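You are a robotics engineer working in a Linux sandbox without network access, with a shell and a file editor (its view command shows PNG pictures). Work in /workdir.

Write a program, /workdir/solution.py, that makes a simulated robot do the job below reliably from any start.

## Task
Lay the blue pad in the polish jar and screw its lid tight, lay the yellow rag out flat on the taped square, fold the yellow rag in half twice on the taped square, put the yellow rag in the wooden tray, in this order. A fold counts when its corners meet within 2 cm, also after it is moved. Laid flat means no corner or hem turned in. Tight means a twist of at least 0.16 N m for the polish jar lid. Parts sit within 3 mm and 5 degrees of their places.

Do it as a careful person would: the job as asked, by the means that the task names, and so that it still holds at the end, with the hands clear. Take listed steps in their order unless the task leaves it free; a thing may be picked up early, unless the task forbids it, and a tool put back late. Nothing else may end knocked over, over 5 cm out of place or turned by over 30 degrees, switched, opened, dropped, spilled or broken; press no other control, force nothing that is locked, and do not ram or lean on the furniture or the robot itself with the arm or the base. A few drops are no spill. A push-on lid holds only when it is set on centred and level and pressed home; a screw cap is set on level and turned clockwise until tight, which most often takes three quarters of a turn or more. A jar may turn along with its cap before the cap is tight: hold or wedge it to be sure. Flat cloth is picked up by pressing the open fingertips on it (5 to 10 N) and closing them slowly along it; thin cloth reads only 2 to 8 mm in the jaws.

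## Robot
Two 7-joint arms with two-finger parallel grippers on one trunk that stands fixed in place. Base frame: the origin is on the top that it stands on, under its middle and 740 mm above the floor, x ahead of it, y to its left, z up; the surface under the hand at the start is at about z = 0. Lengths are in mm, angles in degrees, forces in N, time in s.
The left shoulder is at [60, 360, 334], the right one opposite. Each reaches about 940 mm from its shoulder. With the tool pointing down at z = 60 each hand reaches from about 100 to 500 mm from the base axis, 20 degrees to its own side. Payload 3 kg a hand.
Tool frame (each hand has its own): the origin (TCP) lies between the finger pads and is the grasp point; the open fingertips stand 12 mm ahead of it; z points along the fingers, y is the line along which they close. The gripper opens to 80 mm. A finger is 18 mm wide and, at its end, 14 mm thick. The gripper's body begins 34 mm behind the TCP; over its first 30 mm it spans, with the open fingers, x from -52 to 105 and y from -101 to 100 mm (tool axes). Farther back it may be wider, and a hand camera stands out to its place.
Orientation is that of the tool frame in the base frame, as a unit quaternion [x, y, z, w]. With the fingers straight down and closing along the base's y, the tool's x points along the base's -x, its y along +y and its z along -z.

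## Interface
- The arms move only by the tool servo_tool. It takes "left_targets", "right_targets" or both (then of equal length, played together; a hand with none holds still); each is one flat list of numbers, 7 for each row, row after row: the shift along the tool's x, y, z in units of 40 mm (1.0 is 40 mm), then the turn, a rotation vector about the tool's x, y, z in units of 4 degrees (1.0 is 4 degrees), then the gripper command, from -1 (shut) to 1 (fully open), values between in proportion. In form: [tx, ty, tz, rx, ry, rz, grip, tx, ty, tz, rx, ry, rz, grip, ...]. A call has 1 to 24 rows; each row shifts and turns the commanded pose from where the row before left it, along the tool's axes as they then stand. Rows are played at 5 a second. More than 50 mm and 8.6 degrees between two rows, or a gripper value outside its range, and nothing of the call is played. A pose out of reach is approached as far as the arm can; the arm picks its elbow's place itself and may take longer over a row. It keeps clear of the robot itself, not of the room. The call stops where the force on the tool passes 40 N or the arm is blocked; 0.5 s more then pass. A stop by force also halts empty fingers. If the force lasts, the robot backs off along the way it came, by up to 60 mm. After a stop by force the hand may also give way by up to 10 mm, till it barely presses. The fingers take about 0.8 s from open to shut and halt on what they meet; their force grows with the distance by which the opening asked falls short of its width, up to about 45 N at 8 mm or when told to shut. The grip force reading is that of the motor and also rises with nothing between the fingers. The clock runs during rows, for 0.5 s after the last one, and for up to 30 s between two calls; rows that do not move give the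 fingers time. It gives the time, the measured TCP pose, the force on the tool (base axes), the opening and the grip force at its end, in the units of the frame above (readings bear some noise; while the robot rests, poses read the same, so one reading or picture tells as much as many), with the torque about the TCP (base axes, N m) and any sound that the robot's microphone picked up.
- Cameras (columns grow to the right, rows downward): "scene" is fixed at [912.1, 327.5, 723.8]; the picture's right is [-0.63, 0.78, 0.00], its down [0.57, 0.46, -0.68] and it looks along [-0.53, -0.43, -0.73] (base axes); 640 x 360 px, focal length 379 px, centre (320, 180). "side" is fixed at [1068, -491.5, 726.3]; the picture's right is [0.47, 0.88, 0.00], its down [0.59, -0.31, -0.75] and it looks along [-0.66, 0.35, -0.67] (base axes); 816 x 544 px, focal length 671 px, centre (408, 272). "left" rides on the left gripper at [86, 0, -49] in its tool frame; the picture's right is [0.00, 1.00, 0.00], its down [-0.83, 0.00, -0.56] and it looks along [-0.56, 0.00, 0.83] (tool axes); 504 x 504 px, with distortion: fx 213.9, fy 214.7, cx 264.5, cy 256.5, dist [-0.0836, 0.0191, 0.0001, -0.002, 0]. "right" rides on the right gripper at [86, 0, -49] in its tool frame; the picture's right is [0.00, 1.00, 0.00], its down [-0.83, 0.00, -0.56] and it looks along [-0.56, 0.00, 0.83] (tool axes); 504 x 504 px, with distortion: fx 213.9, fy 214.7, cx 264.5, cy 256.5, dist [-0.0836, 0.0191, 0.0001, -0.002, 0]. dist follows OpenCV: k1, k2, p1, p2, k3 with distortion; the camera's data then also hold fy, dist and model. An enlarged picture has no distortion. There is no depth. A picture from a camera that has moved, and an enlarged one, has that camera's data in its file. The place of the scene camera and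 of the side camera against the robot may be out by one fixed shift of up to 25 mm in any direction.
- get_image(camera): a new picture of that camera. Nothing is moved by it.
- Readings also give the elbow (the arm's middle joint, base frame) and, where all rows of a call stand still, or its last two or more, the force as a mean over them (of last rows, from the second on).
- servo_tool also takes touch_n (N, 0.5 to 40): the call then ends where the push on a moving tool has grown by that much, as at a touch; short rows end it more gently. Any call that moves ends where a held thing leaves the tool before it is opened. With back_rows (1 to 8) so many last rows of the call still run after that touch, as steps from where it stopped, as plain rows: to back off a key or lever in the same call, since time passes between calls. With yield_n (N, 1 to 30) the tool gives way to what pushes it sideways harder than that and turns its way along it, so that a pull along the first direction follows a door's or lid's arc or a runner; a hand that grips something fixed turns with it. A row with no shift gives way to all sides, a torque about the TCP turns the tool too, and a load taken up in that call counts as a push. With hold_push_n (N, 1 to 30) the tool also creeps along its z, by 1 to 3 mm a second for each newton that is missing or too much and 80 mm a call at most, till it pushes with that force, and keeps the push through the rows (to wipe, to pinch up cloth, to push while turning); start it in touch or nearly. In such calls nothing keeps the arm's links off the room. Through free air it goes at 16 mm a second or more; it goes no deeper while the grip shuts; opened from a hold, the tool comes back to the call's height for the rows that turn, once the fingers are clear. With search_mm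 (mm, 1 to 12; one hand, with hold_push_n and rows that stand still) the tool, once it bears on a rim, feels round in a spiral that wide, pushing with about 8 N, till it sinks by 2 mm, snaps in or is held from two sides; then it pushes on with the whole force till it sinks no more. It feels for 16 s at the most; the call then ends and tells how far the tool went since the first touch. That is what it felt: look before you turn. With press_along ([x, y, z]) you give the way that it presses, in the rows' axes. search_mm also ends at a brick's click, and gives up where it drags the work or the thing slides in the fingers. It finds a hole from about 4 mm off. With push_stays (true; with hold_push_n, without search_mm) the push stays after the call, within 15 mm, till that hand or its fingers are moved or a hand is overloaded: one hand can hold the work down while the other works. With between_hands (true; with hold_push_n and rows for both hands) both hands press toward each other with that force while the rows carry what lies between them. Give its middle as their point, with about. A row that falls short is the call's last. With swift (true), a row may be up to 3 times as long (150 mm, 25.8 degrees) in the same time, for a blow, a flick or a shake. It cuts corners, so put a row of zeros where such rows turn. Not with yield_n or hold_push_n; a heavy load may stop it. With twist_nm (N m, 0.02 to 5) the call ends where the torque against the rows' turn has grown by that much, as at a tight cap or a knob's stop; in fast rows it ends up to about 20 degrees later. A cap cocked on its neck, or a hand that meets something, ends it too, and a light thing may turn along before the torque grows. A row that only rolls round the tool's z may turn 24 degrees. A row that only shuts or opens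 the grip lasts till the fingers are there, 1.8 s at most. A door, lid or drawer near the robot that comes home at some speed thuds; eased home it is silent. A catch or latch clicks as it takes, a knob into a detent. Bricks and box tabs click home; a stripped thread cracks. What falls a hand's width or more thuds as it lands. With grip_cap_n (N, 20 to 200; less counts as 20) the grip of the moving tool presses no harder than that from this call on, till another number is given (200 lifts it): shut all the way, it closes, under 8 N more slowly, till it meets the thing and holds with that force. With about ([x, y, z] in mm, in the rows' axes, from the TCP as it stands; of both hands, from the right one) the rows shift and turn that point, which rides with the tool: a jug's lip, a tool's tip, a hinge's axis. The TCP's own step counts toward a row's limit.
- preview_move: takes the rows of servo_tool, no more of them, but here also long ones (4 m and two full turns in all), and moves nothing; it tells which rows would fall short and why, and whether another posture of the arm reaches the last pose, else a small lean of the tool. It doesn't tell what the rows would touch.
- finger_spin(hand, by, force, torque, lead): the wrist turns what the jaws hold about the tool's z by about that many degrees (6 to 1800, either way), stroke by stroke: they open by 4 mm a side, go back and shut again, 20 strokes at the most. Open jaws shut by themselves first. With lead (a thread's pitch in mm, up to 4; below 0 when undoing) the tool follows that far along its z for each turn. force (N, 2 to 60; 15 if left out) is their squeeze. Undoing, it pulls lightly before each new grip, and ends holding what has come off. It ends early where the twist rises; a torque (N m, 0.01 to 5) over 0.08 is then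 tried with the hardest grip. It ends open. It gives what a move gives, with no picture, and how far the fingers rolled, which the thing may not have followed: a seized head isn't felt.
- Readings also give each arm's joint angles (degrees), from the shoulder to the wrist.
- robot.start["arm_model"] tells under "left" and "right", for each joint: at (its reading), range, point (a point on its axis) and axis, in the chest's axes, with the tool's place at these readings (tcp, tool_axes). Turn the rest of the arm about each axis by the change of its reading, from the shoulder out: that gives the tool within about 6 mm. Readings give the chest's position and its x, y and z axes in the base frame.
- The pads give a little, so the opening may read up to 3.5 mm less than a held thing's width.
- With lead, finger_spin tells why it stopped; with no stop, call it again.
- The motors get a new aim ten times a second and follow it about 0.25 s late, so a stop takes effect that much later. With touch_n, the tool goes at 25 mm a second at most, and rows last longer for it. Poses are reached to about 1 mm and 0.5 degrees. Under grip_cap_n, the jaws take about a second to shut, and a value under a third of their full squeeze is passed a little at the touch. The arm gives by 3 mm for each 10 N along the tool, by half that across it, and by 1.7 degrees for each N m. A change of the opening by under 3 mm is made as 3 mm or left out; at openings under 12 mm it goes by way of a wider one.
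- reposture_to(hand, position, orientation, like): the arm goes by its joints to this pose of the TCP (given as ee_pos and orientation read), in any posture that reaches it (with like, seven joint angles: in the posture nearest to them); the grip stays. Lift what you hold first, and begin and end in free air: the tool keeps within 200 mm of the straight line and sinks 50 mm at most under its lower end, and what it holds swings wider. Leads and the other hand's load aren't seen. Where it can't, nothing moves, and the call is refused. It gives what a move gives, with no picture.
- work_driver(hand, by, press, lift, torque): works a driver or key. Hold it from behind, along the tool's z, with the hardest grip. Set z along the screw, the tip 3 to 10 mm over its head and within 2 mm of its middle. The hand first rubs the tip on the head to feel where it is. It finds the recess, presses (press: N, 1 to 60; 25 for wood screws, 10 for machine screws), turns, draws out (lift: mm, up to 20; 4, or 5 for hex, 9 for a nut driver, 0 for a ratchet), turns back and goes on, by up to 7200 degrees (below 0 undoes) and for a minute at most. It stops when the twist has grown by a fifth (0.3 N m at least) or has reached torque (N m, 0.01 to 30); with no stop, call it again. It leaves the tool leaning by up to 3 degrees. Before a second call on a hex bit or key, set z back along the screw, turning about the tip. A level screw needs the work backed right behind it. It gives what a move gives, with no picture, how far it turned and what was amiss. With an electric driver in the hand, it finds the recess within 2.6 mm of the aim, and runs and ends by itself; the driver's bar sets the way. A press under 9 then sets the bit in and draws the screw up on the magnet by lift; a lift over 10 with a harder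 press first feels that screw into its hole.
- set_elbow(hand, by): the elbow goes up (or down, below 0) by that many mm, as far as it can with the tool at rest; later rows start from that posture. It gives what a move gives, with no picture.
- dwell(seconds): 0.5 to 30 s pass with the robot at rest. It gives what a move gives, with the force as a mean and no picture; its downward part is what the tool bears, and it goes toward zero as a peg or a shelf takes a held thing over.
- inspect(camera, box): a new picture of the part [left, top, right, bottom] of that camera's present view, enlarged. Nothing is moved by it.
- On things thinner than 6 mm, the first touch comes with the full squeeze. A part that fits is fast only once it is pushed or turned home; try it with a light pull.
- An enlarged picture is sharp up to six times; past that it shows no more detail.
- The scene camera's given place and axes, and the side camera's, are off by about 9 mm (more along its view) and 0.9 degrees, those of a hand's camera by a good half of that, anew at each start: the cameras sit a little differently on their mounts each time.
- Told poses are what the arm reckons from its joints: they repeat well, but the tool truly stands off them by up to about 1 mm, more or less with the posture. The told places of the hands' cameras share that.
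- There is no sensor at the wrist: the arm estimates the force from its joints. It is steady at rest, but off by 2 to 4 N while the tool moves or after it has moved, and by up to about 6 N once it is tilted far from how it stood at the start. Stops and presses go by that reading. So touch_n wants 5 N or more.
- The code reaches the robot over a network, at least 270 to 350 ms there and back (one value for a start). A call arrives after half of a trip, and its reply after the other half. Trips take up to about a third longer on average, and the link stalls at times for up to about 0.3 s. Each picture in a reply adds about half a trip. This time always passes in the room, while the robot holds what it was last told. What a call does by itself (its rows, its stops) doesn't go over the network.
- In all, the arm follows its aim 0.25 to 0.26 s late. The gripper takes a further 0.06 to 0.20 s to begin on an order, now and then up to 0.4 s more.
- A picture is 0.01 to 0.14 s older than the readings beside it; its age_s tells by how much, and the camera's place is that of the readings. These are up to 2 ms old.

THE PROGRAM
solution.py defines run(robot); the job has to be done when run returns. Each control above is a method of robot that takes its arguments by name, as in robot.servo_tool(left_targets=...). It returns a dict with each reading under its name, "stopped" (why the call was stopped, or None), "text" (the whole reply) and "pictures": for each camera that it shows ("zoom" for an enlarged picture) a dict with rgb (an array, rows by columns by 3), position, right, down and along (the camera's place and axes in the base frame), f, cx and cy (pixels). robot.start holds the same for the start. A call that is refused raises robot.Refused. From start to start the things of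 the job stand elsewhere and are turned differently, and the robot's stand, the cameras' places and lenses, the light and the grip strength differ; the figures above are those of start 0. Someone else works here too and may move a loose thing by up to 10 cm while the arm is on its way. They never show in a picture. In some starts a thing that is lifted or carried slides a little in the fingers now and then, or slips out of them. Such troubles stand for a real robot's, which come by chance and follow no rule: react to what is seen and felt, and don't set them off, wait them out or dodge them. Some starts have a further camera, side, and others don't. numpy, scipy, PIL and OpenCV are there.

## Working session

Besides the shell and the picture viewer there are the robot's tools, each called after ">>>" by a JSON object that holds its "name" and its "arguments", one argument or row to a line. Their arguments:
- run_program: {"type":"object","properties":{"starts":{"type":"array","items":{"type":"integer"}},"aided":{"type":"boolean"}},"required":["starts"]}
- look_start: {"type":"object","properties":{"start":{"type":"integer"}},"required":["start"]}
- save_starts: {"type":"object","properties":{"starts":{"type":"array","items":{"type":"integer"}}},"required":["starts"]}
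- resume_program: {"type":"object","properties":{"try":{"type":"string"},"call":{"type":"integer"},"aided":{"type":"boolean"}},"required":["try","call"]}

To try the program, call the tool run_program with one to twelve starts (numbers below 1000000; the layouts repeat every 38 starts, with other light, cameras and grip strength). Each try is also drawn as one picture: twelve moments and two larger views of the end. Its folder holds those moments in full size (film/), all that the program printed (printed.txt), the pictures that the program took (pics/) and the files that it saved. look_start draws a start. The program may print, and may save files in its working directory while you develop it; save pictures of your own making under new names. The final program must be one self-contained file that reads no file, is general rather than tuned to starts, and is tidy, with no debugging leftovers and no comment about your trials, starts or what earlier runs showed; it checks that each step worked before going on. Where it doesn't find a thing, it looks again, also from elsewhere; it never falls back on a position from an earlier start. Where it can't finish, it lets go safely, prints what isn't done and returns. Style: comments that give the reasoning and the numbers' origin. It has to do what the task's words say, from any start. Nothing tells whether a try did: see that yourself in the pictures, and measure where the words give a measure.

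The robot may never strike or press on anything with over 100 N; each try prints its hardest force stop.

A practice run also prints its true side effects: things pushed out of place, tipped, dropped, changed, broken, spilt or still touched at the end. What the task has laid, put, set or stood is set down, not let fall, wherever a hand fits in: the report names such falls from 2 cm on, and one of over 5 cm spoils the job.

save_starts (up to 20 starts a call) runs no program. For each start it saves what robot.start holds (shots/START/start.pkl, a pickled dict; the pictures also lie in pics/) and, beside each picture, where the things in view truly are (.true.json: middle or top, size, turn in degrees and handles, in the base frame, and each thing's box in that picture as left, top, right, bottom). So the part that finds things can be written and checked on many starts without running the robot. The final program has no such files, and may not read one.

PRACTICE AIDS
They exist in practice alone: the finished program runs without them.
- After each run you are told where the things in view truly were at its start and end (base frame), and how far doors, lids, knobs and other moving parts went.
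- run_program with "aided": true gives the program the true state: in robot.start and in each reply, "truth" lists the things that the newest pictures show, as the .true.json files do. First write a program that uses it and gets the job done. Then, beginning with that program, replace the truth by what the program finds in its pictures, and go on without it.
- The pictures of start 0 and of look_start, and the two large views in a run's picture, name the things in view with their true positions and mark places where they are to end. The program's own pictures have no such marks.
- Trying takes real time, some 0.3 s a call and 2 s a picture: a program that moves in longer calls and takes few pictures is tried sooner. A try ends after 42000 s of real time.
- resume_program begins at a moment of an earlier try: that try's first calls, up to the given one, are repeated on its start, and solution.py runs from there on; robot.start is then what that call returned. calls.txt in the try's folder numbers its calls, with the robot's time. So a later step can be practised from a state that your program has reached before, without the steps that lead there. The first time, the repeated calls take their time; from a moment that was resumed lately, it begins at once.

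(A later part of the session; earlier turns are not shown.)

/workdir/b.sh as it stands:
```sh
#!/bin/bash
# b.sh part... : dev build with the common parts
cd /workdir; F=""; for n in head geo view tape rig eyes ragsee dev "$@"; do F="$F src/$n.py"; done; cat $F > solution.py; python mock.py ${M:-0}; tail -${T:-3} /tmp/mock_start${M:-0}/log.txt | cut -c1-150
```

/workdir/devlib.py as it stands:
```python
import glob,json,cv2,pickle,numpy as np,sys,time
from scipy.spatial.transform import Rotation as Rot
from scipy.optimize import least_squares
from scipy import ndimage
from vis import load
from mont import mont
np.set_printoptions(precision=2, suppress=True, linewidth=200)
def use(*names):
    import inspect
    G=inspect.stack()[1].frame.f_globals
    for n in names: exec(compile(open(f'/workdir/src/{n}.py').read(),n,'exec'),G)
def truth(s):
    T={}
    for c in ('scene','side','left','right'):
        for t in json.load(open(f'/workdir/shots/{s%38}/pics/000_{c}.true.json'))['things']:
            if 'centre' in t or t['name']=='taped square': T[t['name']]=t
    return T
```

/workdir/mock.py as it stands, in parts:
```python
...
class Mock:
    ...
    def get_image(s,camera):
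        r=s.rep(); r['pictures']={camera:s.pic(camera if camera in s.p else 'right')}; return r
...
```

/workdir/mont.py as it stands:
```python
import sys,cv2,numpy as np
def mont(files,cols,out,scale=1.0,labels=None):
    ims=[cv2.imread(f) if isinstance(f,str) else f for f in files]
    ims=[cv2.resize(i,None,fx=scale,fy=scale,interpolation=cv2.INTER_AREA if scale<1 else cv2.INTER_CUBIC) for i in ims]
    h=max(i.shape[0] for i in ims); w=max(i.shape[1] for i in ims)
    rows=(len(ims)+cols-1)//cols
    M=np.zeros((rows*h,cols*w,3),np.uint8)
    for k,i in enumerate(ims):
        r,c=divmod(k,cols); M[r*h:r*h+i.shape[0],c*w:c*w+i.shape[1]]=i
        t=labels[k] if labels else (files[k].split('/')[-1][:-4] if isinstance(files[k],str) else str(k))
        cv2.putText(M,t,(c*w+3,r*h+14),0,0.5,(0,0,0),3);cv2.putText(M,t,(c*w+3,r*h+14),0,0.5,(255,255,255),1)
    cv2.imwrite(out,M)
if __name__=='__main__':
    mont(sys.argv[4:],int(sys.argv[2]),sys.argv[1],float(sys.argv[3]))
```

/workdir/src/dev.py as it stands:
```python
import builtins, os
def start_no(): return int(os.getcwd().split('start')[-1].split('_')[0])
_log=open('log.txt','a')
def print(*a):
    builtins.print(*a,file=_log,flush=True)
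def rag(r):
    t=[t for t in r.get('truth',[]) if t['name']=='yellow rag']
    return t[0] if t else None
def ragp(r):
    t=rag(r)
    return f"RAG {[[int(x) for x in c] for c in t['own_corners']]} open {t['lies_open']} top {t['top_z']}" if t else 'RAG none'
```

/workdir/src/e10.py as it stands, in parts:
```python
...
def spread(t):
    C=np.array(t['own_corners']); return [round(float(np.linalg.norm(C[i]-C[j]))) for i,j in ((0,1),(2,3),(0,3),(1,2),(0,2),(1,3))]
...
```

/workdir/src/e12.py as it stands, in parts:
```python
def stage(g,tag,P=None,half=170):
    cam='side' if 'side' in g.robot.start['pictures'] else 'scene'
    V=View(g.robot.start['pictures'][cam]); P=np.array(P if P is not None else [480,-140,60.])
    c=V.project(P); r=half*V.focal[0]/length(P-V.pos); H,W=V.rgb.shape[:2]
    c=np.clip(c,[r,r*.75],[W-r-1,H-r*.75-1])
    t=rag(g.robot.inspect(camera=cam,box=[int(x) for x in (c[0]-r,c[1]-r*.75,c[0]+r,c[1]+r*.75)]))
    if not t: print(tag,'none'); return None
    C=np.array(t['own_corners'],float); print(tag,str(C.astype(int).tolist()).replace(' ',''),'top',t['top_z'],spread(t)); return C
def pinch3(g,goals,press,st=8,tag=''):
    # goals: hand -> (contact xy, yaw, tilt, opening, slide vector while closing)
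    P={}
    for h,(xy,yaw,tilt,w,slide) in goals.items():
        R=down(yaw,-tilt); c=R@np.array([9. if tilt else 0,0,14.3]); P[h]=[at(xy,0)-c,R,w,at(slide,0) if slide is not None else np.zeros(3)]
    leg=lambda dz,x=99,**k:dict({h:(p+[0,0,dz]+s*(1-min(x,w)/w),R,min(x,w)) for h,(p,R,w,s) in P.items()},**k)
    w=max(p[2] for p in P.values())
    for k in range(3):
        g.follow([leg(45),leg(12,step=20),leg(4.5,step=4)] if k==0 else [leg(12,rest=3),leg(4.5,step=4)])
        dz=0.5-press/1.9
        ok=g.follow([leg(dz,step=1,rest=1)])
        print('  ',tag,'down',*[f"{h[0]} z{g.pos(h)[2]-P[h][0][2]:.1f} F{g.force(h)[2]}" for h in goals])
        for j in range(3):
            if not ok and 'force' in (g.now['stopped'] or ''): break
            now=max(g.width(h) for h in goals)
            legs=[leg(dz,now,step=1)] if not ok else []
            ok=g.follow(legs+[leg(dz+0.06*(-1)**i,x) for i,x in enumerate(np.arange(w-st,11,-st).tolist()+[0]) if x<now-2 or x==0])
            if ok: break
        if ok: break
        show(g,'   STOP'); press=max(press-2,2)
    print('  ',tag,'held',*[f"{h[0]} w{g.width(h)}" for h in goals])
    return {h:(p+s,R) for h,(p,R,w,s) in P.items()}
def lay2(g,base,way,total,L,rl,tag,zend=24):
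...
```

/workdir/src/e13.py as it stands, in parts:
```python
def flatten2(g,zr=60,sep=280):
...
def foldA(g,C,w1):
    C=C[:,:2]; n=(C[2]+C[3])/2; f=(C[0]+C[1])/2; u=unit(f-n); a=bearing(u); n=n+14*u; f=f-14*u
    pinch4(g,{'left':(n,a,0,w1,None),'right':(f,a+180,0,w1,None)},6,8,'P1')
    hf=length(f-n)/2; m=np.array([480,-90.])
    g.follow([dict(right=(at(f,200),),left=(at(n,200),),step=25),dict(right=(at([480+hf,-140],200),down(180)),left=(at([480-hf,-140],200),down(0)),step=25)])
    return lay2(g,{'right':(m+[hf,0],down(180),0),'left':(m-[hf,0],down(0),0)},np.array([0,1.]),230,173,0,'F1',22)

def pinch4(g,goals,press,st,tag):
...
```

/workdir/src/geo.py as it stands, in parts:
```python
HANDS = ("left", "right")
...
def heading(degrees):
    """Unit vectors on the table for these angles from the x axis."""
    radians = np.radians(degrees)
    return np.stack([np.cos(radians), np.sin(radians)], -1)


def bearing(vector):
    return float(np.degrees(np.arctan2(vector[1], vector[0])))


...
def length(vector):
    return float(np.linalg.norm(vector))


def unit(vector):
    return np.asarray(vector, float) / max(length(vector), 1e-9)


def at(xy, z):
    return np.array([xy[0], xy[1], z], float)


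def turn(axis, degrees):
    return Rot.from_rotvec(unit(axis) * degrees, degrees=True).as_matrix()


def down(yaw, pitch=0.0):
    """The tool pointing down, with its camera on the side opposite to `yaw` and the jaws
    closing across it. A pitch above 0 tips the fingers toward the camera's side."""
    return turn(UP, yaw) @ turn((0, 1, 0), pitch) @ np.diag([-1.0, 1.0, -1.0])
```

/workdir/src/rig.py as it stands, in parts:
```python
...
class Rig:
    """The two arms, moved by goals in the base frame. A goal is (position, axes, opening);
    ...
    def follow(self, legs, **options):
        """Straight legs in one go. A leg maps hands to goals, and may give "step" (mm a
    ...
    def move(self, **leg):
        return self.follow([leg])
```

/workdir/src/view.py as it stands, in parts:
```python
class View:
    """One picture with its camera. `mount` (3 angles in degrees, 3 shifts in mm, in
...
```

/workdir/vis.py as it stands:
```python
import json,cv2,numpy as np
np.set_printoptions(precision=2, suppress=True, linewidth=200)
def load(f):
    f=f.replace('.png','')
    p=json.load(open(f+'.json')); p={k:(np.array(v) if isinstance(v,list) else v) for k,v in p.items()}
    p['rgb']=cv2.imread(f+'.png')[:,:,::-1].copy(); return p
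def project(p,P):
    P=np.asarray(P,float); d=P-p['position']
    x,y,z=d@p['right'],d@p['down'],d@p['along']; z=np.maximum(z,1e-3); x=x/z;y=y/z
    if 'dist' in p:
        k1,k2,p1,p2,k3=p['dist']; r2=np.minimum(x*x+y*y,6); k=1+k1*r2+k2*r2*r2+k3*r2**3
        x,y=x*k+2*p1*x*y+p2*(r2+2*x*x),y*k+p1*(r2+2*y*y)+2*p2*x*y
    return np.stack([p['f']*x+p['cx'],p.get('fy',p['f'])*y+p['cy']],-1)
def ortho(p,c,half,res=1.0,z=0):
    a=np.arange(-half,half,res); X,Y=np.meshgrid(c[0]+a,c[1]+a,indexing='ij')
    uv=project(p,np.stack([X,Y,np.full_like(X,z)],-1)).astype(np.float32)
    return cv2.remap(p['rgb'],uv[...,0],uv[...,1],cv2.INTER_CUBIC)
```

```bash
cd /workdir && for s in 1 2 3 4 5 6 7 10 13 14; do echo -n "$s: "; awk '/inspect/{l=$1} /get_image/{print l; exit}' runs/024_start$s/calls.txt; done
cat >> src/dev.py <<'E'

_play=Rig.play
def _logged(self,paths,**o):
    ok=_play(self,paths,**o)
    if not ok: print('    cut',int(self.now['time']),(self.now['stopped'] or 'reach')[:110])
    return ok
Rig.play=_logged
E
python - <<'E'
import re
s=open('/workdir/src/e12.py').read()
s=s.replace("""    cam='side' if 'side' in g.robot.start['pictures'] else 'scene'
    V=View(g.robot.start['pictures'][cam]); P=""","""    cam='side' if 'side' in g.robot.start['pictures'] else 'scene'
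    V=View(g.robot.start['pictures'].get(cam) or dict(rgb=np.zeros((360,640,3)),position=[912,327,724],right=[-.63,.78,0],down=[.57,.46,-.68],along=[-.53,-.43,-.73],f=379,cx=320,cy=180)); P=""")
open('/workdir/src/e12.py','w').write(s)
E
cat > src/m17.py <<'E'
def go(g,legs):
    for i in range(3):
        if g.follow(legs): return
    raise Exception('go')
def fold2(g,C,wc,h,wh,press=4,ci=155):
    u=unit(C[0]+C[1]-C[2]-C[3]); v=np.array([-u[1],u[0]]); a=bearing(v); bot=(C[1]+C[2])/2; bot=bot+u*((C.mean(0)-bot)@u)
    cre=bot+v*ci; hem=bot+v*14
    go(g,[dict(right=(at(hem-v*60,130),down(a),wh),left=(at(cre+v*60,130),down(a+180),wc))]); g.move(right=(at(hem,60),),left=(at(cre,60),))
    P=pinch4(g,{'left':(cre,a+180,0,wc,None)},5,8,'PC')
    q=length(cre-hem); pl=P['left'][0]
    back=q-np.sqrt(q*q-h*h); hem=hem+v*back
    g.follow([dict(left=(pl+[0,0,h],),right=(at(hem,60),),step=8,rest=1)]); g.robot.get_image(camera='right')
    P.update(pinch3(g,{'right':(hem,a,0,wh,None)},press,4,'PH')); stage(g,'P2',at(hem,20),230)
    pr=P['right'][0]; dz=(wh-wc)/2
    g.follow([dict(right=(pr+at(-v*back*.8,40),),left=(pl+[0,0,max(h,40)],),step=12,rest=1)]); g.robot.get_image(camera='right')
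    hf=q/2; m=np.array([570,-110.])
    g.follow([dict(right=(pr+at(-v*back,190-dz),),left=(pl+[0,0,190],),step=25),dict(right=(at([440,-110-hf],215-dz),down(90)),left=(at([440,-110+hf],215),down(-90)),step=25)])
    dzr=max(-dz,0); dzl=max(dz,0)
    lay2(g,{'right':(m-[0,hf],down(90),dzr),'left':(m+[0,hf],down(-90),dzl)},np.array([1.,0]),260,175+(80-max(wc,wh))/2,0,'F2',26)
def main(robot):
    g=Rig(robot); s=start_no(); import time; t0=time.time()
    wc,h,wh={1:(42,20,42),2:(42,30,42),3:(80,20,42)}.get(s,(42,20,42))
    print('VAR wc',wc,'h',h,'wh',wh,os.getcwd())
    C=np.array(rag(robot.start)['own_corners'])[:,:2]
    fold2(g,C,wc,h,wh); print('real',time.time()-t0)
E
./b.sh e10 e12 e13 m17
```

```text
1: 24
2: 22
3: 22
4: 26
5: 22
6: 22
7: 22
10: 22
13: 22
14: 25
mock ok 21 calls 32 s
F2 laid [[660,-200,1],[660,-195,1],[300,-195,1],[300,-200,1]] top 62.0 [5, 5, 360, 360, 360, 360]
F2 free [[660,-200,1],[660,-195,1],[300,-195,1],[300,-200,1]] top 62.0 [5, 5, 360, 360, 360, 360]
real 0.16741728782653809
```

>>> {"name": "resume_program", "arguments": {
  "try": "024_start1",
  "call": 24,
  "aided": true
}}

```text
start 1: the program ran to its end; ended at 143 s after 29 calls; force stops 1, the hardest at 40 N; side effects: none; picture: runs/025_start1/film.png
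truly, at the start (base frame, mm): polish jar middle [427.0, 193.0, 38.0], turned 164.0 degrees; blue polish pad middle [635.0, 179.0, 15.0], turned 50.0 degrees; polish jar lid middle [605.0, 108.0, 15.0], turned 114.0 degrees; yellow rag middle [472.0, -135.0, 19.0], its own corners [[579.0, -167.0, 1.0], [546.0, -86.0, 1.0], [496.0, -42.0, 24.0], [334.0, -226.0, 2.0]], 29% lying open; taped square top [480.0, -140.0, 0.0], turned 90.0 degrees; wooden tray top [479.0, -508.0, 6.0], turned 102.0 degrees; polish board middle [504.0, 171.0, 6.0], turned 164.0 degrees; wooden tray middle [479.0, -508.0, 20.0], turned 102.0 degrees
truly, at the end (base frame, mm): polish jar middle [427.0, 193.0, 38.0], turned 164.0 degrees; blue polish pad middle [635.0, 179.0, 15.0], turned 50.0 degrees; polish jar lid middle [605.0, 108.0, 15.0], turned 114.0 degrees; yellow rag middle [498.0, -111.0, 5.0], its own corners [[420.0, -202.0, 1.0], [393.0, -172.0, 1.0], [390.0, -158.0, 2.0], [409.0, -175.0, 9.0]], 28% lying open; taped square top [480.0, -140.0, 0.0], turned 90.0 degrees; wooden tray top [479.0, -508.0, 6.0], turned 102.0 degrees; polish board middle [504.0, 171.0, 6.0], turned 164.0 degrees; wooden tray middle [479.0, -508.0, 20.0], turned 102.0 degrees
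```

>>> {"name": "resume_program", "arguments": {
  "try": "024_start3",
  "call": 22,
  "aided": true
}}

```text
start 3: the program ran to its end; ended at 121 s after 21 calls; force stops 0; side effects: none; picture: runs/026_start3/film.png
truly, at the start (base frame, mm): polish jar middle [451.0, 167.0, 38.0], turned 174.0 degrees; blue polish pad middle [530.0, 159.0, 20.0], turned 174.0 degrees; polish jar lid middle [632.0, 188.0, 16.0], turned -35.0 degrees; yellow rag middle [472.0, -135.0, 19.0], its own corners [[579.0, -167.0, 1.0], [546.0, -86.0, 1.0], [496.0, -42.0, 24.0], [334.0, -226.0, 2.0]], 29% lying open; taped square top [480.0, -140.0, 0.0], turned 90.0 degrees; wooden tray top [524.0, -503.0, 6.0], turned 92.0 degrees; polish board middle [530.0, 159.0, 6.0], turned 174.0 degrees; wooden tray middle [524.0, -503.0, 20.0], turned 92.0 degrees
truly, at the end (base frame, mm): polish jar middle [451.0, 167.0, 38.0], turned 174.0 degrees; blue polish pad middle [530.0, 159.0, 20.0], turned 174.0 degrees; polish jar lid middle [632.0, 188.0, 16.0], turned -35.0 degrees; yellow rag middle [504.0, -111.0, 5.0], its own corners [[421.0, -184.0, 1.0], [412.0, -174.0, 2.0], [402.0, -179.0, 1.0], [404.0, -182.0, 7.0]], 25% lying open; taped square top [480.0, -140.0, 0.0], turned 90.0 degrees; wooden tray top [524.0, -503.0, 6.0], turned 92.0 degrees; polish board middle [530.0, 159.0, 6.0], turned 174.0 degrees; wooden tray middle [524.0, -503.0, 20.0], turned 92.0 degrees
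```

```bash
cd /workdir; ls runs | tail -4; for d in $(ls runs | grep -E "^02[5-6]"); do echo $d; cut -c1-150 runs/$d/log.txt; done
```

```text
024_start7
024_start8
025_start1
026_start3
025_start1
VAR wc 42 h 20 wh 42 /workdir/runs/025_start1
   PC down l z0.1 F1.6
   PC held l w1.6
   PC down l z0.1 F4.1
   PC held l w1.6
   PC down l z0.1 F6.4
   PC held l w2.4
   PH down r z1.0 F5.8
   PH held r w6.4
P2 [[652,-220,3],[657,-207,1],[310,-203,1],[320,-210,5]] top 47.0 [14, 13, 332, 347, 342, 337]
F2 hang [[433,-195,34],[411,-179,24],[402,-157,18],[386,-174,39]] top 221.0 [29, 31, 52, 25, 52, 30]
 lay 139 l z26.8 F-0.4 w2.4 g3.4 r z26.5 F2.8 w2.8 g19.7  
F2 laid [[421,-202,1],[394,-173,1],[391,-159,2],[411,-176,7]] top 33.0 [40, 27, 28, 14, 52, 18]
F2 free [[420,-202,1],[393,-172,1],[390,-158,2],[409,-175,9]] top 28.0 [40, 26, 30, 14, 53, 18]
real 671.0026979446411
026_start3
VAR wc 80 h 20 wh 42 /workdir/runs/026_start3
   PC down l z0.3 F5.4
   PC held l w3.3
   PH down r z1.7 F6.5
   PH held r w7.2
P2 [[651,-210,3],[646,-206,1],[314,-213,1],[317,-216,5]] top 44.0 [7, 6, 334, 332, 337, 329]
F2 hang [[438,-192,34],[419,-182,27],[420,-186,25],[400,-191,31]] top 217.0 [23, 21, 38, 5, 21, 21]
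 lay 117 l z27.0 F1.3 w3.3 g29.2 r z44.2 F-1.0 w7.2 g10.2  
F2 laid [[421,-183,1],[412,-172,2],[402,-177,1],[404,-181,7]] top 48.0 [14, 7, 18, 11, 20, 13]
F2 free [[421,-184,1],[412,-174,2],[402,-179,1],[404,-182,7]] top 30.0 [13, 7, 18, 11, 20, 12]
real 583.8936107158661
```

```bash
cd /workdir && ls runs/026_start3/pics | tr '\n' ' '; python -c "
from devlib import *
ims=[];L=[]
for d in ('025_start1','026_start3'):
    r=sorted(glob.glob(f'runs/{d}/pics/*_right.png'))
    for f in r[-2:]: ims.append(cv2.resize(cv2.imread(f)[130:400,80:440],(640,480),interpolation=cv2.INTER_CUBIC));L.append(d)
    for f in sorted(glob.glob(f'runs/{d}/pics/*_zoom.png'))[-4:][::3]: ims.append(cv2.resize(cv2.imread(f),(640,480)));L.append(d)
mont(ims,4,'/tmp/a.png',.75,L)
"; cat runs/026_start3/calls.txt | tail -22 | tr '\n' ';'
```

```text
032_zoom.json 032_zoom.png 043_right.json 043_right.png 049_zoom.json 049_zoom.png 051_right.json 051_right.png 055_zoom.json 055_zoom.png 058_zoom.json 058_zoom.png 060_zoom.json 060_zoom.png 22 70.1 s inspect;23 73.7 s servo_tool;24 75.2 s servo_tool;25 77.0 s servo_tool;26 79.5 s servo_tool;27 88.8 s servo_tool;28 90.2 s servo_tool;29 91.7 s servo_tool;30 92.1 s get_image;31 94.1 s servo_tool;32 96.6 s servo_tool;33 105.2 s servo_tool;34 105.6 s inspect;35 107.5 s servo_tool;36 107.9 s get_image;37 111.0 s servo_tool;38 112.8 s servo_tool;39 113.1 s inspect;40 117.3 s servo_tool;41 117.6 s inspect;42 120.4 s servo_tool;43 120.7 s inspect;
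```

View /tmp/a.png

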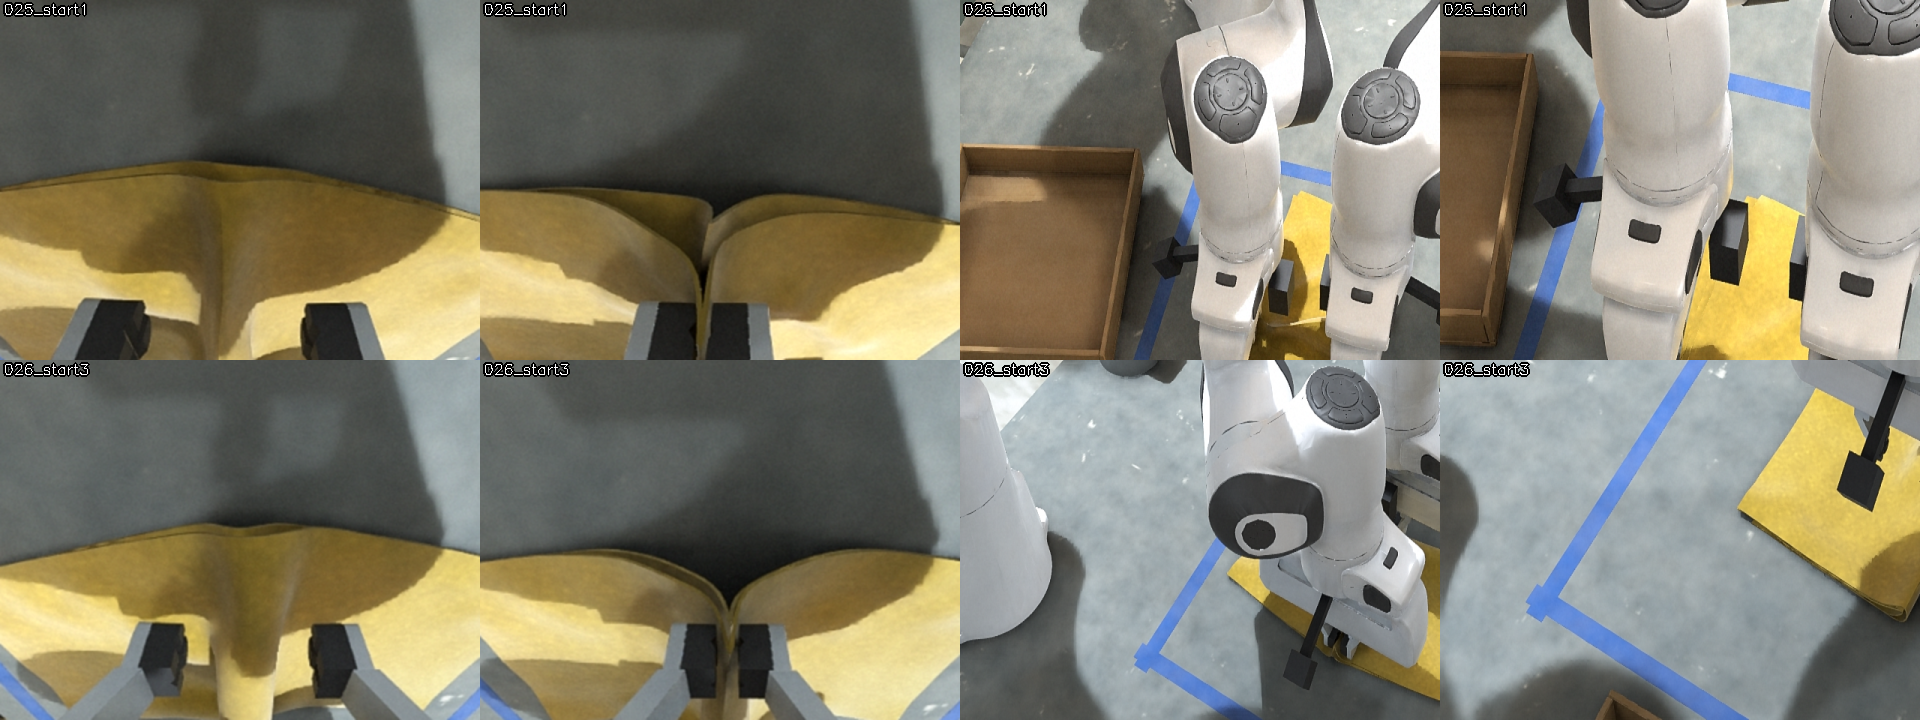

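```bash
cd /workdir && sed -i 's/dz+0.06\*(-1)\*\*i/dz+JIT*(-1)**i/' src/e12.py && cat > src/e14.py <<'E'
JIT=0.15
def go(g,legs):
    for i in range(3):
        if g.follow(legs): return
    raise Exception('go')
def rel(C,o,u):
    v=np.array([-u[1],u[0]]); return str(np.round((C[:,:2]-o)@np.array([u,v]).T).astype(int).tolist()).replace(' ','')
def fold2(g,C,wc,h,wh,press=4,ci=153,hi=14,roll=30,bias=0,biasc=0,st=4):
    u=unit(C[0]+C[1]-C[2]-C[3]); v=np.array([-u[1],u[0]]); a=bearing(v); bot=(C[1]+C[2])/2; bot=bot+u*((C.mean(0)-bot)@u)
    cre=bot+v*ci+u*biasc; hem=bot+v*hi+u*bias
    go(g,[dict(right=(at(hem-v*60,130),down(a),wh),left=(at(cre+v*60,130),down(a+180),wc))]); g.move(right=(at(hem,60),),left=(at(cre,60),))
    P=pinch3(g,{'left':(cre,a+180,0,wc,None)},5,8,'PC')
    q=length(cre-hem); pl=P['left'][0]
    back=q-np.sqrt(q*q-h*h); hem=hem+v*back
    g.follow([dict(left=(pl+[0,0,h],),right=(at(hem,60),),step=8,rest=1)]); g.robot.get_image(camera='right')
    P.update(pinch3(g,{'right':(hem,a,0,wh,None)},press,st,'PH'))
    pr=P['right'][0]; dz=(wc-wh)/2
    g.follow([dict(right=(pr+at(-v*back*.8,40),),left=(pl+[0,0,max(h,40)],),step=12,rest=1)]); print('  P2',ragp(g.robot.get_image(camera='right')))
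    hf=q/2-1; L=173+(40-wc)/2
    def leg(x,z,r=0,share=0,**k):
        R=turn((0,1,0),r)
        return dict(right=(np.array([x+dz*share,-110-hf,z+dz*(1-share)]),R@down(90)),left=(np.array([x,-110+hf,z]),R@down(-90)),**k)
    x0=350; zend=max(24,100*np.sin(np.radians(roll))-34*np.cos(np.radians(roll))+12)
    g.follow([dict(right=(pr+at(-v*back,L+25+dz),),left=(pl+[0,0,L+25],),step=25),leg(x0+88,L+36,step=25,rest=3)])
    H=stage(g,'F2 hang',[440,-110,90],200); g.robot.get_image(camera='right')
    assert g.follow([leg(x0,L+28,step=48),leg(x0+35,L-5,step=49),leg(x0+80,L-26,step=49),leg(x0+L+32,zend+8,roll,1,step=25),leg(x0+L+60,zend,roll,1,step=12)]),'lay'
    stage(g,'F2 laid',[500,-110,20])
    p={k:g.aim[k][0] for k in HANDS}
    g.follow([dict({k:(None,None,30) for k in HANDS},rest=1),dict({k:(p[k]+[35,0,30],) for k in HANDS},step=15),dict(right=(p['right']+[30,-60,110],down(90)),left=(p['left']+[0,150,140],down(-90)))])
    C=stage(g,'F2 free',[500,-110,20]); return C,(p['left'][:2]+p['right'][:2])/2
def carry(g,C,flip,ins=40):
    tray=[x for x in g.robot.start['truth'] if x['name']=='wooden tray'][0]; tc=np.array((tray.get('top') or tray['centre'])[:2]); ta=tray['yaw']+180
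    c=C[:,:2].mean(0)+[183,78]; inw=np.array([-1.,0]); w=ins+12; p=c+inw*(ins-w/2); yaw=-90 if flip else 90
    go(g,[dict(right=(at(p,100),down(yaw),w),left=(at([450,200],250),))])
    P=pinch3(g,{'right':(p,yaw,0,w,inw*(w/2-2))},4,4,'P3'); C=stage(g,'P3',at(p+inw*60,20))
    way=heading(ta); L=205-ins; p=P['right'][0]; end=112-18-ins+112+12
    Q=lambda d,z,**kw:dict(right=(at(tc+way*(d-112),z),down(ta+90)),**kw)
    assert g.follow([dict(right=(at(p+[-60,0,0],L+65),),step=25),Q(-45,L+65,step=30,rest=2)])
    stage(g,'T hang',at(tc-way*150,130),200)
    assert g.follow([Q(-45,L+20,step=20),Q(15,L+12,step=20),Q(end-10,42,step=20),Q(end,30,step=10)])
    g.follow([dict(right=(g.aim['right'][0]+at(way*6,0),None,20),rest=1),dict(right=(g.aim['right'][0]+at(way*16,40),),step=12)])
    g.move(right=(at(tc-[10,0],280),down(0,30),80)); t=rag(g.robot.get_image(camera='right'))
    print('TRAY',rel(np.array(t['own_corners']),tc,way),[c[2] for c in t['own_corners']],t['top_z'],spread(t))
E
cat > src/m18.py <<'E'
def main(robot):
    g=Rig(robot); s=start_no()
    k=[0,1,2,3,4,5,6,7,8,10,13,14].index(s); wh=(42,62,80)[k%3]; h=(15,32)[k//3%2]; flip=k//6
    print('VAR h',h,'wh',wh,'flip',flip)
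    C=foldA(g,flatten2(g),40)[:,:2]
    if max(length(C[0]-C[1]),length(C[2]-C[3]))>30: return
    C,_=fold2(g,C,80,h,wh)
    if np.ptp(C[:,:2],axis=0).max()<50 or 'mock' in os.getcwd(): carry(g,C,flip)
E
./b.sh e10 e12 e13 e14 m18
```

```text
mock ok 53 calls 107 s
P3 [[660,-200,1],[660,-195,1],[300,-195,1],[300,-200,1]] top 62.0 [5, 5, 360, 360, 360, 360]
T hang [[660,-200,1],[660,-195,1],[300,-195,1],[300,-200,1]] top 62.0 [5, 5, 360, 360, 360, 360]
TRAY [[-311,78],[-316,77],[-272,-280],[-267,-280]] [1, 1, 1, 1] 62.0 [5, 5, 360, 360, 360, 360]
```

>>> {"name": "run_program", "arguments": {
  "starts": [0,1,2,3,4,5,6,7,8,10,13,14],
  "aided": true
}}

```text
start 0: the program ran to its end; ended at 118 s after 41 calls; force stops 0; side effects: none; picture: runs/027_start0/film.png
truly, at the start (base frame, mm): polish jar middle [467.0, 188.0, 38.0], turned 161.0 degrees; blue polish pad middle [542.0, 163.0, 20.0], turned 161.0 degrees; polish jar lid middle [649.0, 168.0, 16.0], turned 90.0 degrees; yellow rag middle [472.0, -135.0, 19.0], its own corners [[579.0, -167.0, 1.0], [546.0, -86.0, 1.0], [496.0, -42.0, 24.0], [334.0, -226.0, 2.0]], 29% lying open; taped square top [480.0, -140.0, 0.0], turned 90.0 degrees; wooden tray top [545.0, -499.0, 6.0], turned 83.0 degrees; polish board middle [542.0, 163.0, 6.0], turned 161.0 degrees; wooden tray middle [545.0, -499.0, 20.0], turned 83.0 degrees
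truly, at the end (base frame, mm): polish jar middle [467.0, 188.0, 38.0], turned 161.0 degrees; blue polish pad middle [542.0, 163.0, 20.0], turned 161.0 degrees; polish jar lid middle [649.0, 168.0, 16.0], turned 90.0 degrees; yellow rag middle [486.0, -100.0, 12.0], its own corners [[450.0, -189.0, 1.0], [441.0, -112.0, 1.0], [382.0, -113.0, 11.0], [408.0, -190.0, 1.0]], 26% lying open; taped square top [480.0, -140.0, 0.0], turned 90.0 degrees; wooden tray top [545.0, -499.0, 6.0], turned 83.0 degrees; polish board middle [542.0, 163.0, 6.0], turned 161.0 degrees; wooden tray middle [545.0, -499.0, 20.0], turned 83.0 degrees

start 1: the program ran to its end; ended at 108 s after 41 calls; force stops 0; side effects: none; picture: runs/027_start1/film.png
truly, at the start (base frame, mm): polish jar middle [427.0, 193.0, 38.0], turned 164.0 degrees; blue polish pad middle [635.0, 179.0, 15.0], turned 50.0 degrees; polish jar lid middle [605.0, 108.0, 15.0], turned 114.0 degrees; yellow rag middle [472.0, -135.0, 19.0], its own corners [[579.0, -167.0, 1.0], [546.0, -86.0, 1.0], [496.0, -42.0, 24.0], [334.0, -226.0, 2.0]], 29% lying open; taped square top [480.0, -140.0, 0.0], turned 90.0 degrees; wooden tray top [479.0, -508.0, 6.0], turned 102.0 degrees; polish board middle [504.0, 171.0, 6.0], turned 164.0 degrees; wooden tray middle [479.0, -508.0, 20.0], turned 102.0 degrees
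truly, at the end (base frame, mm): polish jar middle [427.0, 193.0, 38.0], turned 164.0 degrees; blue polish pad middle [635.0, 179.0, 15.0], turned 50.0 degrees; polish jar lid middle [605.0, 108.0, 15.0], turned 114.0 degrees; yellow rag middle [483.0, -94.0, 7.0], its own corners [[407.0, -181.0, 1.0], [444.0, -39.0, 1.0], [358.0, -131.0, 1.0], [413.0, -200.0, 4.0]], 32% lying open; taped square top [480.0, -140.0, 0.0], turned 90.0 degrees; wooden tray top [479.0, -508.0, 6.0], turned 102.0 degrees; polish board middle [504.0, 171.0, 6.0], turned 164.0 degrees; wooden tray middle [479.0, -508.0, 20.0], turned 102.0 degrees

start 2: the program ran to its end; ended at 144 s after 54 calls; force stops 0; side effects: none; picture: runs/027_start2/film.png
truly, at the start (base frame, mm): polish jar middle [461.0, 175.0, 38.0], turned 174.0 degrees; blue polish pad middle [541.0, 166.0, 20.0], turned 174.0 degrees; polish jar lid middle [622.0, 178.0, 19.0], turned -51.0 degrees; yellow rag middle [472.0, -135.0, 19.0], its own corners [[579.0, -167.0, 1.0], [546.0, -86.0, 1.0], [496.0, -42.0, 24.0], [334.0, -226.0, 2.0]], 29% lying open; taped square top [480.0, -140.0, 0.0], turned 90.0 degrees; wooden tray top [473.0, -491.0, 6.0], turned 90.0 degrees; polish board middle [541.0, 166.0, 6.0], turned 174.0 degrees; wooden tray middle [473.0, -491.0, 20.0], turned 90.0 degrees
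truly, at the end (base frame, mm): polish jar middle [461.0, 175.0, 38.0], turned 174.0 degrees; blue polish pad middle [541.0, 166.0, 20.0], turned 174.0 degrees; polish jar lid middle [622.0, 178.0, 19.0], turned -51.0 degrees; yellow rag middle [482.0, -445.0, 24.0], its own corners [[388.0, -408.0, 7.0], [517.0, -332.0, 1.0], [508.0, -320.0, 1.0], [365.0, -429.0, 7.0]], 26% lying open; taped square top [480.0, -140.0, 0.0], turned 90.0 degrees; wooden tray top [473.0, -491.0, 6.0], turned 90.0 degrees; polish board middle [541.0, 166.0, 6.0], turned 174.0 degrees; wooden tray middle [473.0, -491.0, 20.0], turned 90.0 degrees

start 3: the program ran to its end; ended at 129 s after 41 calls; force stops 0; side effects: none; picture: runs/027_start3/film.png
truly, at the start (base frame, mm): polish jar middle [451.0, 167.0, 38.0], turned 174.0 degrees; blue polish pad middle [530.0, 159.0, 20.0], turned 174.0 degrees; polish jar lid middle [632.0, 188.0, 16.0], turned -35.0 degrees; yellow rag middle [472.0, -135.0, 19.0], its own corners [[579.0, -167.0, 1.0], [546.0, -86.0, 1.0], [496.0, -42.0, 24.0], [334.0, -226.0, 2.0]], 29% lying open; taped square top [480.0, -140.0, 0.0], turned 90.0 degrees; wooden tray top [524.0, -503.0, 6.0], turned 92.0 degrees; polish board middle [530.0, 159.0, 6.0], turned 174.0 degrees; wooden tray middle [524.0, -503.0, 20.0], turned 92.0 degrees
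truly, at the end (base frame, mm): polish jar middle [451.0, 167.0, 38.0], turned 174.0 degrees; blue polish pad middle [530.0, 159.0, 20.0], turned 174.0 degrees; polish jar lid middle [632.0, 188.0, 16.0], turned -35.0 degrees; yellow rag middle [489.0, -98.0, 13.0], its own corners [[444.0, -191.0, 1.0], [457.0, -96.0, 1.0], [376.0, -117.0, 1.0], [447.0, -200.0, 6.0]], 26% lying open; taped square top [480.0, -140.0, 0.0], turned 90.0 degrees; wooden tray top [524.0, -503.0, 6.0], turned 92.0 degrees; polish board middle [530.0, 159.0, 6.0], turned 174.0 degrees; wooden tray middle [524.0, -503.0, 20.0], turned 92.0 degrees

start 4: the program ran to its end; ended at 143 s after 55 calls; force stops 0; side effects: none; picture: runs/027_start4/film.png
truly, at the start (base frame, mm): polish jar middle [424.0, 187.0, 38.0], turned 173.0 degrees; blue polish pad middle [504.0, 177.0, 20.0], turned 173.0 degrees; polish jar lid middle [605.0, 199.0, 17.0], turned -16.0 degrees; yellow rag middle [472.0, -135.0, 19.0], its own corners [[579.0, -167.0, 1.0], [546.0, -86.0, 1.0], [496.0, -42.0, 24.0], [334.0, -226.0, 2.0]], 29% lying open; taped square top [480.0, -140.0, 0.0], turned 90.0 degrees; wooden tray top [534.0, -507.0, 6.0], turned 85.0 degrees; polish board middle [504.0, 177.0, 6.0], turned 173.0 degrees; wooden tray middle [534.0, -507.0, 20.0], turned 85.0 degrees
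truly, at the end (base frame, mm): polish jar middle [424.0, 187.0, 38.0], turned 173.0 degrees; blue polish pad middle [504.0, 177.0, 20.0], turned 173.0 degrees; polish jar lid middle [605.0, 199.0, 17.0], turned -16.0 degrees; yellow rag middle [549.0, -450.0, 23.0], its own corners [[454.0, -402.0, 7.0], [647.0, -354.0, 1.0], [527.0, -350.0, 1.0], [484.0, -402.0, 22.0]], 31% lying open; taped square top [480.0, -140.0, 0.0], turned 90.0 degrees; wooden tray top [534.0, -507.0, 6.0], turned 85.0 degrees; polish board middle [504.0, 177.0, 6.0], turned 173.0 degrees; wooden tray middle [534.0, -507.0, 20.0], turned 85.0 degrees

start 5: the program ran to its end; ended at 151 s after 56 calls; force stops 1, the hardest at 40 N; side effects: none; picture: runs/027_start5/film.png
truly, at the start (base frame, mm): polish jar middle [460.0, 180.0, 38.0], turned 164.0 degrees; blue polish pad middle [537.0, 157.0, 20.0], turned 164.0 degrees; polish jar lid middle [650.0, 158.0, 15.0], turned -65.0 degrees; yellow rag middle [472.0, -135.0, 19.0], its own corners [[579.0, -167.0, 1.0], [546.0, -86.0, 1.0], [496.0, -42.0, 24.0], [334.0, -226.0, 2.0]], 29% lying open; taped square top [480.0, -140.0, 0.0], turned 90.0 degrees; wooden tray top [474.0, -490.0, 6.0], turned 93.0 degrees; polish board middle [537.0, 157.0, 6.0], turned 164.0 degrees; wooden tray middle [474.0, -490.0, 20.0], turned 93.0 degrees
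truly, at the end (base frame, mm): polish jar middle [460.0, 180.0, 38.0], turned 164.0 degrees; blue polish pad middle [537.0, 157.0, 20.0], turned 164.0 degrees; polish jar lid middle [650.0, 158.0, 15.0], turned -65.0 degrees; yellow rag middle [478.0, -479.0, 11.0], its own corners [[394.0, -386.0, 7.0], [392.0, -397.0, 9.0], [396.0, -391.0, 9.0], [396.0, -413.0, 17.0]], 26% lying open; taped square top [480.0, -140.0, 0.0], turned 90.0 degrees; wooden tray top [474.0, -490.0, 6.0], turned 93.0 degrees; polish board middle [537.0, 157.0, 6.0], turned 164.0 degrees; wooden tray middle [474.0, -490.0, 20.0], turned 93.0 degrees

start 6: the program ran to its end; ended at 124 s after 41 calls; force stops 0; side effects: none; picture: runs/027_start6/film.png
truly, at the start (base frame, mm): polish jar middle [465.0, 148.0, 38.0], turned -163.0 degrees; blue polish pad middle [541.0, 171.0, 20.0], turned -163.0 degrees; polish jar lid middle [646.0, 196.0, 19.0], turned 62.0 degrees; yellow rag middle [472.0, -135.0, 19.0], its own corners [[579.0, -167.0, 1.0], [546.0, -86.0, 1.0], [496.0, -42.0, 24.0], [334.0, -226.0, 2.0]], 29% lying open; taped square top [480.0, -140.0, 0.0], turned 90.0 degrees; wooden tray top [526.0, -499.0, 6.0], turned 98.0 degrees; polish board middle [541.0, 171.0, 6.0], turned -163.0 degrees; wooden tray middle [526.0, -499.0, 20.0], turned 98.0 degrees
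truly, at the end (base frame, mm): polish jar middle [465.0, 148.0, 38.0], turned -163.0 degrees; blue polish pad middle [541.0, 171.0, 20.0], turned -163.0 degrees; polish jar lid middle [646.0, 196.0, 19.0], turned 62.0 degrees; yellow rag middle [492.0, -102.0, 9.0], its own corners [[420.0, -197.0, 1.0], [443.0, -124.0, 1.0], [363.0, -105.0, 1.0], [441.0, -211.0, 4.0]], 27% lying open; taped square top [480.0, -140.0, 0.0], turned 90.0 degrees; wooden tray top [526.0, -499.0, 6.0], turned 98.0 degrees; polish board middle [541.0, 171.0, 6.0], turned -163.0 degrees; wooden tray middle [526.0, -499.0, 20.0], turned 98.0 degrees

start 7: the program ran to its end; ended at 135 s after 52 calls; force stops 0; side effects: none; picture: runs/027_start7/film.png
truly, at the start (base frame, mm): polish jar middle [433.0, 179.0, 38.0], turned 180.0 degrees; blue polish pad middle [513.0, 178.0, 20.0], turned 180.0 degrees; polish jar lid middle [633.0, 178.0, 18.0], turned -163.0 degrees; yellow rag middle [472.0, -135.0, 19.0], its own corners [[579.0, -167.0, 1.0], [546.0, -86.0, 1.0], [496.0, -42.0, 24.0], [334.0, -226.0, 2.0]], 29% lying open; taped square top [480.0, -140.0, 0.0], turned 90.0 degrees; wooden tray top [570.0, -493.0, 6.0], turned 87.0 degrees; polish board middle [513.0, 178.0, 6.0], turned 180.0 degrees; wooden tray middle [570.0, -493.0, 20.0], turned 87.0 degrees
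truly, at the end (base frame, mm): polish jar middle [433.0, 179.0, 38.0], turned 180.0 degrees; blue polish pad middle [513.0, 178.0, 20.0], turned 180.0 degrees; polish jar lid middle [633.0, 178.0, 18.0], turned -163.0 degrees; yellow rag middle [553.0, -453.0, 22.0], its own corners [[671.0, -385.0, 13.0], [492.0, -350.0, 1.0], [517.0, -347.0, 7.0], [618.0, -418.0, 7.0]], 31% lying open; taped square top [480.0, -140.0, 0.0], turned 90.0 degrees; wooden tray top [570.0, -493.0, 6.0], turned 87.0 degrees; polish board middle [513.0, 178.0, 6.0], turned 180.0 degrees; wooden tray middle [570.0, -493.0, 20.0], turned 87.0 degrees

start 8: the program ran to its end; ended at 146 s after 53 calls; force stops 0; side effects: none; picture: runs/027_start8/film.png
truly, at the start (base frame, mm): polish jar middle [427.0, 191.0, 38.0], turned 173.0 degrees; blue polish pad middle [506.0, 181.0, 20.0], turned 173.0 degrees; polish jar lid middle [618.0, 124.0, 14.0], turned 142.0 degrees; yellow rag middle [472.0, -135.0, 19.0], its own corners [[579.0, -167.0, 1.0], [546.0, -86.0, 1.0], [496.0, -42.0, 24.0], [334.0, -226.0, 2.0]], 29% lying open; taped square top [480.0, -140.0, 0.0], turned 90.0 degrees; wooden tray top [561.0, -490.0, 6.0], turned 86.0 degrees; polish board middle [506.0, 181.0, 6.0], turned 173.0 degrees; wooden tray middle [561.0, -490.0, 20.0], turned 86.0 degrees
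truly, at the end (base frame, mm): polish jar middle [427.0, 191.0, 38.0], turned 173.0 degrees; blue polish pad middle [506.0, 181.0, 20.0], turned 173.0 degrees; polish jar lid middle [618.0, 124.0, 14.0], turned 142.0 degrees; yellow rag middle [507.0, -119.0, 6.0], its own corners [[428.0, -197.0, 1.0], [423.0, -190.0, 1.0], [420.0, -201.0, 1.0], [441.0, -210.0, 5.0]], 26% lying open; taped square top [480.0, -140.0, 0.0], turned 90.0 degrees; wooden tray top [561.0, -490.0, 6.0], turned 86.0 degrees; polish board middle [506.0, 181.0, 6.0], turned 173.0 degrees; wooden tray middle [561.0, -490.0, 20.0], turned 86.0 degrees

start 10: the program ran to its end; ended at 122 s after 42 calls; force stops 0; side effects: none; picture: runs/027_start10/film.png
truly, at the start (base frame, mm): polish jar middle [503.0, 168.0, 38.0], turned -175.0 degrees; blue polish pad middle [583.0, 175.0, 20.0], turned -175.0 degrees; polish jar lid middle [662.0, 182.0, 19.0], turned -175.0 degrees; yellow rag middle [472.0, -135.0, 19.0], its own corners [[579.0, -167.0, 1.0], [546.0, -86.0, 1.0], [496.0, -42.0, 24.0], [334.0, -226.0, 2.0]], 29% lying open; taped square top [480.0, -140.0, 0.0], turned 90.0 degrees; wooden tray top [567.0, -492.0, 6.0], turned 91.0 degrees; polish board middle [583.0, 175.0, 6.0], turned -175.0 degrees; wooden tray middle [567.0, -492.0, 20.0], turned 91.0 degrees
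truly, at the end (base frame, mm): polish jar middle [503.0, 168.0, 38.0], turned -175.0 degrees; blue polish pad middle [583.0, 175.0, 20.0], turned -175.0 degrees; polish jar lid middle [662.0, 182.0, 19.0], turned -175.0 degrees; yellow rag middle [487.0, -99.0, 11.0], its own corners [[429.0, -165.0, 1.0], [435.0, -122.0, 1.0], [382.0, -89.0, 17.0], [423.0, -204.0, 2.0]], 28% lying open; taped square top [480.0, -140.0, 0.0], turned 90.0 degrees; wooden tray top [567.0, -492.0, 6.0], turned 91.0 degrees; polish board middle [583.0, 175.0, 6.0], turned -175.0 degrees; wooden tray middle [567.0, -492.0, 20.0], turned 91.0 degrees

start 13: the program ran to its end; ended at 139 s after 52 calls; force stops 0; side effects: none; picture: runs/027_start13/film.png
truly, at the start (base frame, mm): polish jar middle [629.0, 94.0, 33.0], turned 82.0 degrees; blue polish pad middle [534.0, 183.0, 20.0], turned 163.0 degrees; polish jar lid middle [662.0, 181.0, 14.0], turned -101.0 degrees; yellow rag middle [472.0, -135.0, 19.0], its own corners [[579.0, -167.0, 1.0], [546.0, -86.0, 1.0], [496.0, -42.0, 24.0], [334.0, -226.0, 2.0]], 29% lying open; taped square top [480.0, -140.0, 0.0], turned 90.0 degrees; wooden tray top [498.0, -505.0, 6.0], turned 80.0 degrees; polish board middle [534.0, 183.0, 6.0], turned 163.0 degrees; wooden tray middle [498.0, -505.0, 20.0], turned 80.0 degrees
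truly, at the end (base frame, mm): polish jar middle [629.0, 94.0, 33.0], turned 82.0 degrees; blue polish pad middle [534.0, 183.0, 20.0], turned 163.0 degrees; polish jar lid middle [662.0, 181.0, 14.0], turned -101.0 degrees; yellow rag middle [499.0, -504.0, 10.0], its own corners [[593.0, -418.0, 10.0], [594.0, -434.0, 8.0], [582.0, -418.0, 7.0], [589.0, -447.0, 7.0]], 26% lying open; taped square top [480.0, -140.0, 0.0], turned 90.0 degrees; wooden tray top [498.0, -505.0, 6.0], turned 80.0 degrees; polish board middle [534.0, 183.0, 6.0], turned 163.0 degrees; wooden tray middle [498.0, -505.0, 20.0], turned 80.0 degrees

start 14: the program ran to its end; ended at 138 s after 53 calls; force stops 0; side effects: none; picture: runs/027_start14/film.png
truly, at the start (base frame, mm): polish jar middle [446.0, 176.0, 38.0], turned 172.0 degrees; blue polish pad middle [526.0, 166.0, 20.0], turned 172.0 degrees; polish jar lid middle [610.0, 171.0, 19.0], turned 82.0 degrees; yellow rag middle [472.0, -135.0, 19.0], its own corners [[579.0, -167.0, 1.0], [546.0, -86.0, 1.0], [496.0, -42.0, 24.0], [334.0, -226.0, 2.0]], 29% lying open; taped square top [480.0, -140.0, 0.0], turned 90.0 degrees; wooden tray top [477.0, -493.0, 6.0], turned 93.0 degrees; polish board middle [526.0, 166.0, 6.0], turned 172.0 degrees; wooden tray middle [477.0, -493.0, 20.0], turned 93.0 degrees
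truly, at the end (base frame, mm): polish jar middle [446.0, 176.0, 38.0], turned 172.0 degrees; blue polish pad middle [526.0, 166.0, 20.0], turned 172.0 degrees; polish jar lid middle [610.0, 171.0, 19.0], turned 82.0 degrees; yellow rag middle [472.0, -492.0, 11.0], its own corners [[543.0, -386.0, 8.0], [539.0, -391.0, 7.0], [528.0, -389.0, 7.0], [539.0, -411.0, 7.0]], 26% lying open; taped square top [480.0, -140.0, 0.0], turned 90.0 degrees; wooden tray top [477.0, -493.0, 6.0], turned 93.0 degrees; polish board middle [526.0, 166.0, 6.0], turned 172.0 degrees; wooden tray middle [477.0, -493.0, 20.0], turned 93.0 degrees
```

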